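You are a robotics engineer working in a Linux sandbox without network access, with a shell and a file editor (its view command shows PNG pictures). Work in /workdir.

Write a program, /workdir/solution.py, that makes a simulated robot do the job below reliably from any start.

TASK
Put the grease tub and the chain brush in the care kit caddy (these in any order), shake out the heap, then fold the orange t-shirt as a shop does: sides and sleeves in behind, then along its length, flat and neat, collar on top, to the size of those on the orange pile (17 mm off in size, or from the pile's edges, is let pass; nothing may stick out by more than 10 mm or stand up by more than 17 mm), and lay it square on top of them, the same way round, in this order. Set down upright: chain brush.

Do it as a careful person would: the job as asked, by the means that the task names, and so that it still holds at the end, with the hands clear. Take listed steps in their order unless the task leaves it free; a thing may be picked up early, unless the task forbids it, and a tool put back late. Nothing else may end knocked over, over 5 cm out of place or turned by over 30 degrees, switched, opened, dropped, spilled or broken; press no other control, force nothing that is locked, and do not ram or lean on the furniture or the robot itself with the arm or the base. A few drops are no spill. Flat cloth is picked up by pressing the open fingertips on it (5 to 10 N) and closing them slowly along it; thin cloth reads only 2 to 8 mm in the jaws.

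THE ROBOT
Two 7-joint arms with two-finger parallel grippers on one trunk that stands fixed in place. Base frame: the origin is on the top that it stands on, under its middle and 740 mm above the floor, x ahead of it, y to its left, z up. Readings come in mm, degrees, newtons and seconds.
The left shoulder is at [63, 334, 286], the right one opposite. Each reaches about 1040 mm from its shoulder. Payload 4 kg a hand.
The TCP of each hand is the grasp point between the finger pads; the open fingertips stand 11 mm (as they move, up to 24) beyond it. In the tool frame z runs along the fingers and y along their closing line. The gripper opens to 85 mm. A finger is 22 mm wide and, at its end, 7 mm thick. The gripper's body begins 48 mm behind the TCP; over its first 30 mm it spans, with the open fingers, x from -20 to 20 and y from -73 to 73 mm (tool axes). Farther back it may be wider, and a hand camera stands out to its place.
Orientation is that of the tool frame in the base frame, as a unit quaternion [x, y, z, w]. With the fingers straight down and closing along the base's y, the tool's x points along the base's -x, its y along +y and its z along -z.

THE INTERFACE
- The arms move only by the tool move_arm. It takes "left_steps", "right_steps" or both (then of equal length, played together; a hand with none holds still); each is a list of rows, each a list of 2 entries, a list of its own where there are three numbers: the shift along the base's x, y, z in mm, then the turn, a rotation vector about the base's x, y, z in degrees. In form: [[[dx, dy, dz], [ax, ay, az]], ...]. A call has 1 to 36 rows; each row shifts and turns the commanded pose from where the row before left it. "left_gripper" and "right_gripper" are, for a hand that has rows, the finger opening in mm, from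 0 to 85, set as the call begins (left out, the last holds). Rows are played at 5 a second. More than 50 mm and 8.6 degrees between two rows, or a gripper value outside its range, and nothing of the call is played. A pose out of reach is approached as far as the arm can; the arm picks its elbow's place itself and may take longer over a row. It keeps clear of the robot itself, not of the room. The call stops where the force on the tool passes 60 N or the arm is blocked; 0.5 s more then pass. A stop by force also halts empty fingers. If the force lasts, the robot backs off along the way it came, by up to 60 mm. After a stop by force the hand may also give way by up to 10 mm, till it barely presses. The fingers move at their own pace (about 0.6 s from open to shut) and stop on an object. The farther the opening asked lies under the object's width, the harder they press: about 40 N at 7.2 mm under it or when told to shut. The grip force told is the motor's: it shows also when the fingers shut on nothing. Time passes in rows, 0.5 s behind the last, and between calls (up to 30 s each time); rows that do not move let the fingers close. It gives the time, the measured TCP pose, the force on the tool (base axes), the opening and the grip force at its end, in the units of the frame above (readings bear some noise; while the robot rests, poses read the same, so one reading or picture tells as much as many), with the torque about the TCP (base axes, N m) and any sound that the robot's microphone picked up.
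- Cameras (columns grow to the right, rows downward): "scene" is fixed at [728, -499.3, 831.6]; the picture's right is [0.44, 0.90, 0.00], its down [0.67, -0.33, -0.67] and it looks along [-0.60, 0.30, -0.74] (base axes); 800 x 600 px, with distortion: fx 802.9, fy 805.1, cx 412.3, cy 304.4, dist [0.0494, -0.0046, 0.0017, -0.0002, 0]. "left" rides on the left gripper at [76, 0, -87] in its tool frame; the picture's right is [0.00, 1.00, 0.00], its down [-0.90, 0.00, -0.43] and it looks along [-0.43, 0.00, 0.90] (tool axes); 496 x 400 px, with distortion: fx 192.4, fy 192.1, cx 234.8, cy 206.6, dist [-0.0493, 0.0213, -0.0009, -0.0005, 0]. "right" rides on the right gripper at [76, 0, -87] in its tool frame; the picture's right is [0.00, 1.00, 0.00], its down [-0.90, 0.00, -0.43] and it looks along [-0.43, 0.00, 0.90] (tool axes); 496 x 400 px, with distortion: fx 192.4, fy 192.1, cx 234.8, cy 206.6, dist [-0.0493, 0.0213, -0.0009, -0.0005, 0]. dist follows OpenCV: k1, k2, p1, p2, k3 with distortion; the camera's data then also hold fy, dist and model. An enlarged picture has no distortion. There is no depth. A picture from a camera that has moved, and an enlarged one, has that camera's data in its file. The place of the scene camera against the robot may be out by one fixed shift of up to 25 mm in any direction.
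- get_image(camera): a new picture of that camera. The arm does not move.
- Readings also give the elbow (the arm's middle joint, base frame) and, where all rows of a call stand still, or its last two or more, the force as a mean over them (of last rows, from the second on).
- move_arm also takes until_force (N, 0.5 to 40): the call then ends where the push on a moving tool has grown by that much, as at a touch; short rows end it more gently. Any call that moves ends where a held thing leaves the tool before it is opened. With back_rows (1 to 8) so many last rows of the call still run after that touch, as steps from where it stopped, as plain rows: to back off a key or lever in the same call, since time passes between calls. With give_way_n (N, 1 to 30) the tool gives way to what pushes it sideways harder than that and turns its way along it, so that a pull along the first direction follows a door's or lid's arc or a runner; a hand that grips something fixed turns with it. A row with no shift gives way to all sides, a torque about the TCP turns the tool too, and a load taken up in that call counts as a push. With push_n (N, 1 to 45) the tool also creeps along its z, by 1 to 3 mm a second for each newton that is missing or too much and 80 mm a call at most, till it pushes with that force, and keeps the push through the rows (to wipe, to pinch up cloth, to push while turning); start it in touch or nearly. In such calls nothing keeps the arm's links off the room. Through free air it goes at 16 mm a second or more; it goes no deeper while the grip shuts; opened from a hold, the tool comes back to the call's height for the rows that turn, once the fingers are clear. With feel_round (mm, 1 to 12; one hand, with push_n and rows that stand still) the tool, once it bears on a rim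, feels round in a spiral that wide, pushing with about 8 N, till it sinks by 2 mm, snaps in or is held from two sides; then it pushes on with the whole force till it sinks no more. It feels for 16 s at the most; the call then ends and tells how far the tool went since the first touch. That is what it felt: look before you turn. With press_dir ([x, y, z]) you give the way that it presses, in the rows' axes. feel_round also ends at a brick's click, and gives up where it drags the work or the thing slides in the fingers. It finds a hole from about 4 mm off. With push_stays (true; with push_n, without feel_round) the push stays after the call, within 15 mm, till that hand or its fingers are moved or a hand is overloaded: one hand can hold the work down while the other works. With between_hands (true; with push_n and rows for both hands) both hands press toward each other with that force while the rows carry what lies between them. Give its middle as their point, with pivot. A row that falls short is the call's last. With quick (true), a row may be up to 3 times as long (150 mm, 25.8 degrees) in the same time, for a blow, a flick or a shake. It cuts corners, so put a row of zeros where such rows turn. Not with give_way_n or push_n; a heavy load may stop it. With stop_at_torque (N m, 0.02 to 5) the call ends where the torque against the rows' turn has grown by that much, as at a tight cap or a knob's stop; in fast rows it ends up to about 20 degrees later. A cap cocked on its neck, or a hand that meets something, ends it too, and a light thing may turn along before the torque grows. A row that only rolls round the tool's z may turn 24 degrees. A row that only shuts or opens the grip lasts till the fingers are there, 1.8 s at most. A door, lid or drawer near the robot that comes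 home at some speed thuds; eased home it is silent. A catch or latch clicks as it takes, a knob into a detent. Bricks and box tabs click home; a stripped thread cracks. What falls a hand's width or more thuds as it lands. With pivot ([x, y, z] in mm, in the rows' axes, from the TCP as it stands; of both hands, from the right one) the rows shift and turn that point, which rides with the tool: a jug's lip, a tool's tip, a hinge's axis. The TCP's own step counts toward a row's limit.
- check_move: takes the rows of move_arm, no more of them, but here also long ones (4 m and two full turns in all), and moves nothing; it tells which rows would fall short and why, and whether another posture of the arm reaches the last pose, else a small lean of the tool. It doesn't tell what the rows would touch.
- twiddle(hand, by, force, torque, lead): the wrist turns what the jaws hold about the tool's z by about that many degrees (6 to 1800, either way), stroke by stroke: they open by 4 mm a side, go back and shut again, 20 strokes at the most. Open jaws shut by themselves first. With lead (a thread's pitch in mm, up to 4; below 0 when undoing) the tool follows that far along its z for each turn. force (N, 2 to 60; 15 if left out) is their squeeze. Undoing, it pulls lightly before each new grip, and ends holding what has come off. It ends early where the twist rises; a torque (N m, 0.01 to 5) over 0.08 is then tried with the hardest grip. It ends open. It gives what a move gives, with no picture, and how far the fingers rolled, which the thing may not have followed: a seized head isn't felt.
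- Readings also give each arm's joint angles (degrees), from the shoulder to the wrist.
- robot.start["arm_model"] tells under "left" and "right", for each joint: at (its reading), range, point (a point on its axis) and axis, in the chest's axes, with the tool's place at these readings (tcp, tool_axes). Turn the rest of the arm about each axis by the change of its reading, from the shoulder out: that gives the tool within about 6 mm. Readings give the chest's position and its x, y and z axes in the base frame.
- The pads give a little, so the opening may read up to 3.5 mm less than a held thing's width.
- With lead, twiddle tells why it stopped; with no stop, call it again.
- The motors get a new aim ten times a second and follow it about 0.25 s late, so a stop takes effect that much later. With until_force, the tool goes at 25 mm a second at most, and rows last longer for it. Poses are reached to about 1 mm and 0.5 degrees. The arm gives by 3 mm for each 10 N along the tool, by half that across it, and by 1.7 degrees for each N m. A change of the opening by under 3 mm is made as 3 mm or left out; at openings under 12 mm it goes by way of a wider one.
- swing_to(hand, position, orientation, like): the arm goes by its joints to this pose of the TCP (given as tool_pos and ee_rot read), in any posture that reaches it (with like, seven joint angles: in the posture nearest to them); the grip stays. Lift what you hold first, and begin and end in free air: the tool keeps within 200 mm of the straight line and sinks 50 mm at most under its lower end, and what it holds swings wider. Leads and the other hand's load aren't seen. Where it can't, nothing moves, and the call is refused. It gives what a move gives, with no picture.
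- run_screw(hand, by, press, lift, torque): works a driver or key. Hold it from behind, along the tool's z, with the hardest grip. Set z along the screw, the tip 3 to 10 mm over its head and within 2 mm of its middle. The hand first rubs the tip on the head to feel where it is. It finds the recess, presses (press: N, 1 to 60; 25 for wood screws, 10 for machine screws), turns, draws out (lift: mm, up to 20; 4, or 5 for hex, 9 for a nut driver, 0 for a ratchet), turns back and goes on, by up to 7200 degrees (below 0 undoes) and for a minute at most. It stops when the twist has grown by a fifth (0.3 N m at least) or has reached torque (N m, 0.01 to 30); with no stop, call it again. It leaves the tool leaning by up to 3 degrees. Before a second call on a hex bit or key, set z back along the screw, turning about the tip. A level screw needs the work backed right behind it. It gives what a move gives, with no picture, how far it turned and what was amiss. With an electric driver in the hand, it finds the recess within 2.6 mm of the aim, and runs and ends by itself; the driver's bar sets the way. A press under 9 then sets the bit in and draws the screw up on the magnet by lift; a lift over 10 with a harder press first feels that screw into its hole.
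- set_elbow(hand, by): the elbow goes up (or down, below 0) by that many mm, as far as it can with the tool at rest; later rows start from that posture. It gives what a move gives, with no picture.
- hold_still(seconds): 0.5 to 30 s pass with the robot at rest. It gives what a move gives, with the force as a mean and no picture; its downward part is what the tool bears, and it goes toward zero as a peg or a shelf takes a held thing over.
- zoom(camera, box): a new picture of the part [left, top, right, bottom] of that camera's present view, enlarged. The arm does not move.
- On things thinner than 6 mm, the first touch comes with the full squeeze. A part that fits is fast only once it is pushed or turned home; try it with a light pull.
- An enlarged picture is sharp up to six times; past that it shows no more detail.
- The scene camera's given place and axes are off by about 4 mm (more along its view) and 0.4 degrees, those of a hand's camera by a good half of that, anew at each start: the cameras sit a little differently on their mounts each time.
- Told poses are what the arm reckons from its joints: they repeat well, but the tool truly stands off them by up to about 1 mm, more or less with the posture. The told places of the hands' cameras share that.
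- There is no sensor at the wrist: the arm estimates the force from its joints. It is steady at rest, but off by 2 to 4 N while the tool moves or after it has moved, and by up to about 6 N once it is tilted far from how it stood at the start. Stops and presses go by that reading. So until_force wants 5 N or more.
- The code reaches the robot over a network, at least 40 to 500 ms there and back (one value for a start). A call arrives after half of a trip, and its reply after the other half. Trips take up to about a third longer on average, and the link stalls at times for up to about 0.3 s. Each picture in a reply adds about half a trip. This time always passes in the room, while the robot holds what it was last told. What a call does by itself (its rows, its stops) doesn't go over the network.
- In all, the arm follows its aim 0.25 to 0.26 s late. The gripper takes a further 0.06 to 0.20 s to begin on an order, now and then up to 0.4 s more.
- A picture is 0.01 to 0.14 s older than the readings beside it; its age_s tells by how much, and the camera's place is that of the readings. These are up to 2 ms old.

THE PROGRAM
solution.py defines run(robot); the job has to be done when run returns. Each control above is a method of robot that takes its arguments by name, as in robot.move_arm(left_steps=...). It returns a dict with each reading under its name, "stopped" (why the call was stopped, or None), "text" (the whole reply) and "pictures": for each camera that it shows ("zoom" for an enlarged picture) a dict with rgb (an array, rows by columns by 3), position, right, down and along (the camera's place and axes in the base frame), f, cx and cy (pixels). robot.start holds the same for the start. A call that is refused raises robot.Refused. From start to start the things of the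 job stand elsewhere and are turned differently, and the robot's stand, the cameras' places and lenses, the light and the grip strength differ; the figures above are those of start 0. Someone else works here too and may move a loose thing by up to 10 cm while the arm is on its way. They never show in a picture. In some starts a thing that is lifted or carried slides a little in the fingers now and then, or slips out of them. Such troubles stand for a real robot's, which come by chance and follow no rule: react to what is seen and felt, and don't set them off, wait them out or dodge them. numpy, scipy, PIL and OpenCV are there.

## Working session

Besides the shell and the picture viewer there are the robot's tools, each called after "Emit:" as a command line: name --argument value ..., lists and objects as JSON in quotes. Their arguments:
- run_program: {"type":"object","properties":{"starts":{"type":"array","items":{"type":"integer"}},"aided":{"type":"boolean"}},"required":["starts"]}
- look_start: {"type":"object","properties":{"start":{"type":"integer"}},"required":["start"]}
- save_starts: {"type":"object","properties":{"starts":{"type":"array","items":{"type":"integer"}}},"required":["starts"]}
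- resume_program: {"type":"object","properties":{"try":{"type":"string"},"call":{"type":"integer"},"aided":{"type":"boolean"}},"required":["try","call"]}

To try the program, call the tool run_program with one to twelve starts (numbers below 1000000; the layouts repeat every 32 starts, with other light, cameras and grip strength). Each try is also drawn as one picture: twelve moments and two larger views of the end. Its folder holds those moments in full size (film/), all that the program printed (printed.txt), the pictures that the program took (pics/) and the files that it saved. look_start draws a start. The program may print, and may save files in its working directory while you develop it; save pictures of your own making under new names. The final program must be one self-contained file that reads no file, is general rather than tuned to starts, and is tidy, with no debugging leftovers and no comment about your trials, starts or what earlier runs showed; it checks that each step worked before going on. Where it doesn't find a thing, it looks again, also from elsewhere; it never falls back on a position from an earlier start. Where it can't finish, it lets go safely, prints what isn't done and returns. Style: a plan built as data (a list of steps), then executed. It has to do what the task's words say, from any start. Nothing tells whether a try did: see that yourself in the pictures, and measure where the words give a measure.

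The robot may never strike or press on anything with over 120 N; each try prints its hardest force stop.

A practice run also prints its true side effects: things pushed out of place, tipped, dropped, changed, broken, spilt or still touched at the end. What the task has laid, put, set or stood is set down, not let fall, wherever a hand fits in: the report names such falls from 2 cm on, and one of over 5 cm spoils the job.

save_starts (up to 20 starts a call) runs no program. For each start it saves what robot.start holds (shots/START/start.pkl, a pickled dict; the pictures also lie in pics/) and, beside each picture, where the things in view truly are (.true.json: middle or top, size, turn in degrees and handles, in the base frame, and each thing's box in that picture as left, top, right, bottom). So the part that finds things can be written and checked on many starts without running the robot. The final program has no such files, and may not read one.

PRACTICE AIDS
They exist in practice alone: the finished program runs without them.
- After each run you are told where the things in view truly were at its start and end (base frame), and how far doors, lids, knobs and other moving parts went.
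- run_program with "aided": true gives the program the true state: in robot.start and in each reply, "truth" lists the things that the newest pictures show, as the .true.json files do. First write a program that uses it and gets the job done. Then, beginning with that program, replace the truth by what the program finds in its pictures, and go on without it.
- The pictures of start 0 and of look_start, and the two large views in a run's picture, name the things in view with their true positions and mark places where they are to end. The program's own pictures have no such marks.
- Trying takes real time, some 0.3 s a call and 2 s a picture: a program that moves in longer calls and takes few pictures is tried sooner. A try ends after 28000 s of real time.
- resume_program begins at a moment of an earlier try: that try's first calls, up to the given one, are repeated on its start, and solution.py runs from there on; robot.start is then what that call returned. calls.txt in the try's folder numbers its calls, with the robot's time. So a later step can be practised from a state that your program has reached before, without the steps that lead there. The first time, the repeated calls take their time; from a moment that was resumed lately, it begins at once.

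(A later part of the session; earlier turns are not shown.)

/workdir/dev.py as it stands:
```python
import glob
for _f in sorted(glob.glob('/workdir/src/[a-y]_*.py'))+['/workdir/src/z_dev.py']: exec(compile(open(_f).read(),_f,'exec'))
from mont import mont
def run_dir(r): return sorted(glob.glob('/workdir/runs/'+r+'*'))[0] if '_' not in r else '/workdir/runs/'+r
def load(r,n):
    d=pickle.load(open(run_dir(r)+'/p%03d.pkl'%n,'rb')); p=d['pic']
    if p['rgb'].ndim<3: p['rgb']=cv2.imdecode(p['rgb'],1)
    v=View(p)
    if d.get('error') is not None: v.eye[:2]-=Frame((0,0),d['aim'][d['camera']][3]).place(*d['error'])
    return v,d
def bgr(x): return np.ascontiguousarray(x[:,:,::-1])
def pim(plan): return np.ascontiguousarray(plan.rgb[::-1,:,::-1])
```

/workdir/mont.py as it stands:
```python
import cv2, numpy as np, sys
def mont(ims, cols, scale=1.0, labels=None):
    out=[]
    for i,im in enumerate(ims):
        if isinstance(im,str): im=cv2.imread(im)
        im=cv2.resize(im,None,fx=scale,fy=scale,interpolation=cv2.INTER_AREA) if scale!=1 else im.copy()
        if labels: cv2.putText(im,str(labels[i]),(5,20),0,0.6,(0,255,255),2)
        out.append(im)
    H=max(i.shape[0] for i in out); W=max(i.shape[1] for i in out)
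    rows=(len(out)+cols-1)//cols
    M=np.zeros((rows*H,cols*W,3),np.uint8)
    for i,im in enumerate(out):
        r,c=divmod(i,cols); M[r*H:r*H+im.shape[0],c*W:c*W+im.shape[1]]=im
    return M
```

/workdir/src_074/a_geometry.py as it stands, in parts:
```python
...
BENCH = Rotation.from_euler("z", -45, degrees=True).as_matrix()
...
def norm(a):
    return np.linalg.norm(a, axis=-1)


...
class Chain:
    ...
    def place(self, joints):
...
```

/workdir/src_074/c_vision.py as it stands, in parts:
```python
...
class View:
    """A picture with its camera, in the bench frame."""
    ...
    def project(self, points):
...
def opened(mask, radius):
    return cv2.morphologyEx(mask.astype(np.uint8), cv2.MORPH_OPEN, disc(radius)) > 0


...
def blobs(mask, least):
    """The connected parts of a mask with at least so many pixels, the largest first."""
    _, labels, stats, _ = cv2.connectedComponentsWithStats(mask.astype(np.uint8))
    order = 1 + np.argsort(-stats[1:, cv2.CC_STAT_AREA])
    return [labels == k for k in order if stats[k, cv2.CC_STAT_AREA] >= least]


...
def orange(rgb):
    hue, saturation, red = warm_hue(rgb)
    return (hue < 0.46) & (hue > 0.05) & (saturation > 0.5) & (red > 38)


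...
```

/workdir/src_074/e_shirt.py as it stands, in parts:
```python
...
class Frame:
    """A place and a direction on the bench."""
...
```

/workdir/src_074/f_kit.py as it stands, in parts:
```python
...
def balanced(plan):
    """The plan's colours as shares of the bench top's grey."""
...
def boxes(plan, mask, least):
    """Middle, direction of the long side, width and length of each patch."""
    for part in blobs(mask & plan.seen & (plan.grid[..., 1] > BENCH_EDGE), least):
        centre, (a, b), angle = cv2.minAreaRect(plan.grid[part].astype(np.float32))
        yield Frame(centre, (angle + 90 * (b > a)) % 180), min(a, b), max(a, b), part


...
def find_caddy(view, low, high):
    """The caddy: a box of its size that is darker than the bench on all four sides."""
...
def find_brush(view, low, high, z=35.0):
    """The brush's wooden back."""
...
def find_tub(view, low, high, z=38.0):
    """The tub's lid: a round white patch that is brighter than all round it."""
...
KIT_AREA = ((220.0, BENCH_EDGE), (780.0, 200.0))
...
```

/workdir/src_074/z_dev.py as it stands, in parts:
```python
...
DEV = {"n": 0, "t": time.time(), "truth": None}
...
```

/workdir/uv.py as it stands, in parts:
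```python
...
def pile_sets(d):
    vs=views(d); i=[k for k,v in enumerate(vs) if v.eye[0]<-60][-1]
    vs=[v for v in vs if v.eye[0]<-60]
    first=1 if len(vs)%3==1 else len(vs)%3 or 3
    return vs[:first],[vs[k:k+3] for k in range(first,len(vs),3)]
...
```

```bash
cd /workdir; cat > truth_075.json <<'EOF'
{"160":[-239,292,-61,-150,339],"161":[-184,82,-53,-100,134],"162":[-153,199,-69,-49,243],"163":[-212,234,-45,-132,313],"164":[-231,123,-43,-158,196],"165":[-206,112,-42,-130,186],"167":[-223,143,-58,-142,180],"168":[-188,120,-69,-88,155],"169":[-220,228,-61,-132,269]}
EOF
python3 uv.py 075 2>&1 | tail -10; python3 - <<'EOF'
from dev import *
import json
ims=[]
for f in sorted(glob.glob('runs/075_start166/pics/*_zoom.png'))[2:5]:
    j=json.load(open(f[:-4]+'.json')); j['rgb']=cv2.imread(f)[...,::-1]; v=View(j)
    c=find_caddy(v,*KIT_AREA); t=find_tub(v,*KIT_AREA); b=find_brush(v,*KIT_AREA)
    print(f[-12:],c and c.origin.round(),t and t.origin.round(),b and b.origin.round(),DEV['tub'])
    plan=v.plan(*KIT_AREA,35.); col=balanced(plan); tr=(BENCH.T@[235,-355,0])[:2]
    m=norm(plan.grid-tr)<6; r,g,bb=np.median(col[m],0); print('  brush rgb',r,g,bb,'sat',(r-bb)/r,'hue',(g-bb)/(r-bb))
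    R,G,B=cv2.split(col); hue=(G-B)/np.maximum(R-B,0.01); wood=opened((R-B>0.22*R)&(R>0.35)&(hue>0.3)&(hue<0.74),3)
    for part in blobs(wood,500): wood[part]=R[part]>0.82*np.percentile(R[part],70)
    print('  ',[(fr.origin.round(),round(w),round(l)) for fr,w,l,_ in boxes(plan,opened(wood,2),300)])
    ims.append(cv2.resize(bgr(plan.rgb),(500,400)))
a=cv2.imread('v/a.png'); cv2.imwrite('v/b.png',np.vstack([a,np.hstack(ims)]))
EOF
```

```text
160 341 x  -92.. 99 ( -96..103) y -115(-125)..113 len 238 top 32 med 24 neck [ -2. 101.] sets 5
161 314 x  -92.. 86 ( -95.. 95) y -118(-120)..110 len 230 top 28 med 20 neck [-9. 98.] sets 3
162 297 x  -90.. 96 ( -91..103) y -112(-117)..115 len 232 top 31 med 21 neck [  4. 113.] sets 4
163 342 x  -92.. 89 ( -93.. 91) y -107(-108)..120 len 228 top 30 med 23 neck [ -1. 112.] sets 4
164 323 x  -91.. 92 ( -94.. 94) y -115(-118)..105 len 223 top 28 med 21 neck [ -4. 103.] sets 3
165 304 x  -89.. 91 (-100.. 96) y -108(-109)..115 len 224 top 25 med 17 neck [ -7. 106.] sets 3
167 343 x  -92.. 90 ( -95.. 92) y -115(-117)..103 len 220 top 30 med 24 neck [-12.  88.] sets 5
168 290 x  -88.. 88 ( -92.. 95) y -108(-114)..113 len 227 top 22 med 17 neck [ -3. 106.] sets 3
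169 309 x  -97.. 95 ( -98..102) y -107(-110)..114 len 224 top 25 med 18 neck [-7. 97.] sets 3
015_zoom.png [548. -70.] None None (np.float64(0.10472578555345535), np.float64(0.09805335849523544))
  brush rgb 0.99609375 1.0 1.0 sat -0.003921569 hue -0.0
   [(array([274., 148.]), 39, 59), (array([747.,  50.]), 14, 36)]
018_zoom.png [550. -73.] None [ 316. -242.] (np.float64(0.12356477230787277), np.float64(0.10255308449268341))
  brush rgb 1.0 1.0 0.9921875 sat 0.0078125 hue 1.0
   [(array([283., 160.]), 47, 94), (array([680.,  39.]), 20, 91), (array([ 316., -242.]), 15, 70), (array([315., 174.]), 17, 37)]
022_zoom.png [548. -70.] None [275. 144.] (np.float64(0.09906720370054245), np.float64(0.08074219524860382))
  brush rgb 0.99609375 0.99609375 0.99609375 sat 0.0 hue nan
   [(array([275., 144.]), 24, 56)]
<stdin>:9: RuntimeWarning: invalid value encountered in scalar divide
```

View /workdir/v/b.png

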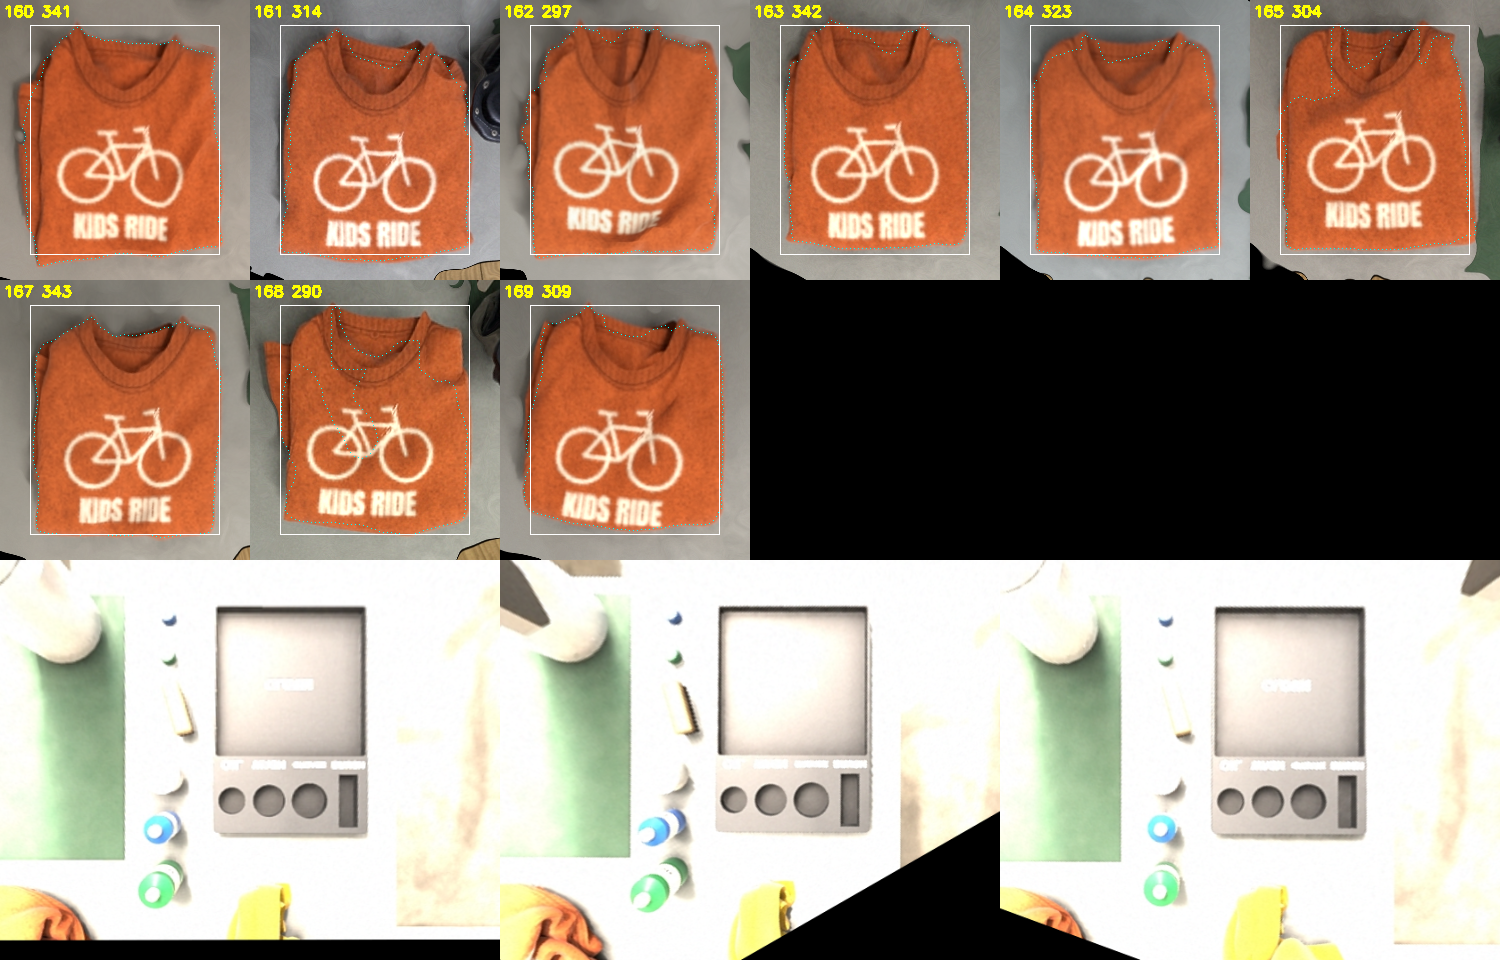

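```bash
cd /workdir; for d in runs/075_start*; do echo $d $(stat -c %y $d/pics/002_left.png | cut -c12-19) $(stat -c %y $d/printed.txt | cut -c12-19); done; python3 - <<'EOF'
from uv import *
T=json.load(open('truth_075.json')); ims=[]
for s in ('160','168','162'):
    x,y,yaw,_,_=T[s]; F=Frame((BENCH.T@[x,y,0])[:2],135+yaw); first,sets=pile_sets('runs/075_start'+s)
    X,Y=np.meshgrid(np.arange(125,-125,-1.),np.arange(140,-140,-1.)); G=F.place(X,Y)
    for v,z in ((first[-1],62),(sets[-1][0],66)):
        px=v.project(np.dstack([G,X*0+z])).astype(np.float32); im=bgr(cv2.remap(v.rgb,px[...,0],px[...,1],cv2.INTER_LINEAR)).copy()
        m=orange(im[...,::-1].copy()); m=blobs(opened(m,2),5000)[0]; print(s,z,'x max',X[m].max(),'x min',X[m].min(),'y min',Y[m].min())
        cv2.rectangle(im,(30,25),(219,254),(255,255,255),1); cv2.putText(im,s,(3,16),0,0.5,(0,255,255),2); ims.append(im)
cv2.imwrite('v/a.png',np.hstack(ims))
EOF
```

```text
runs/075_start160 00:00:00 20:21:25
runs/075_start161 00:00:00 20:18:27
runs/075_start162 00:00:00 20:15:03
runs/075_start163 00:00:00 20:20:34
runs/075_start164 00:00:00 20:20:42
runs/075_start165 00:00:00 20:18:13
runs/075_start166 00:00:00 19:52:49
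runs/075_start167 00:00:00 20:18:58
runs/075_start168 00:00:00 20:15:50
runs/075_start169 00:00:00 20:18:44
160 62 x max 91.0 x min -87.0 y min -116.0
160 66 x max 108.0 x min -102.0 y min -127.0
168 62 x max 88.0 x min -85.0 y min -106.0
168 66 x max 112.0 x min -96.0 y min -116.0
162 62 x max 88.0 x min -88.0 y min -111.0
162 66 x max 105.0 x min -95.0 y min -121.0
```

View /workdir/v/a.png

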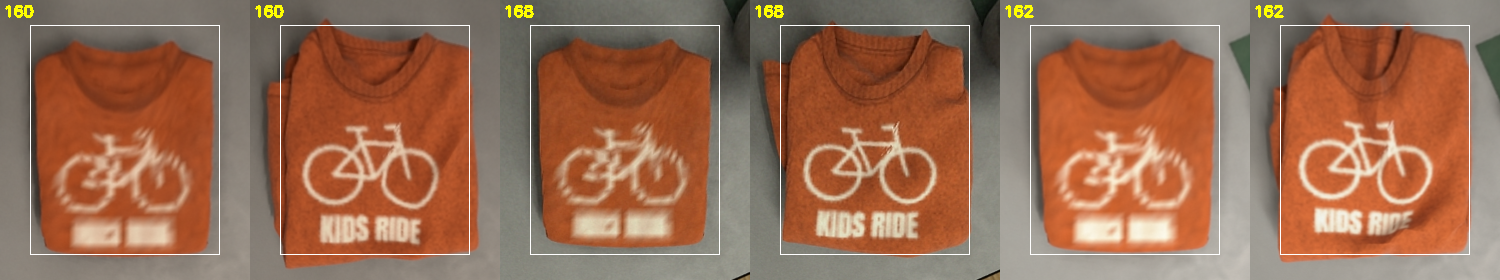

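```bash
cd /workdir; cmp solution.py runs/075_start169/solution.py && echo identical; grep -nE "#DEV|\blog\(|open\(.*['\"]|truth|pickle|imwrite" solution.py | head; grep -n "^import\|^from" solution.py
```

```text
identical
649:        grey = np.log(cv2.remap(view.rgb, pixels[..., 0], pixels[..., 1], cv2.INTER_LINEAR).sum(2) + 30.0)
895:    grey = np.log(cv2.GaussianBlur(plan.rgb, (0, 0), 0.7).max(2) + 10.0).astype(np.float32)
5:import contextlib
7:import cv2
8:import numpy as np
9:from scipy import ndimage
10:from scipy.optimize import least_squares
11:from scipy.spatial.transform import Rotation
```

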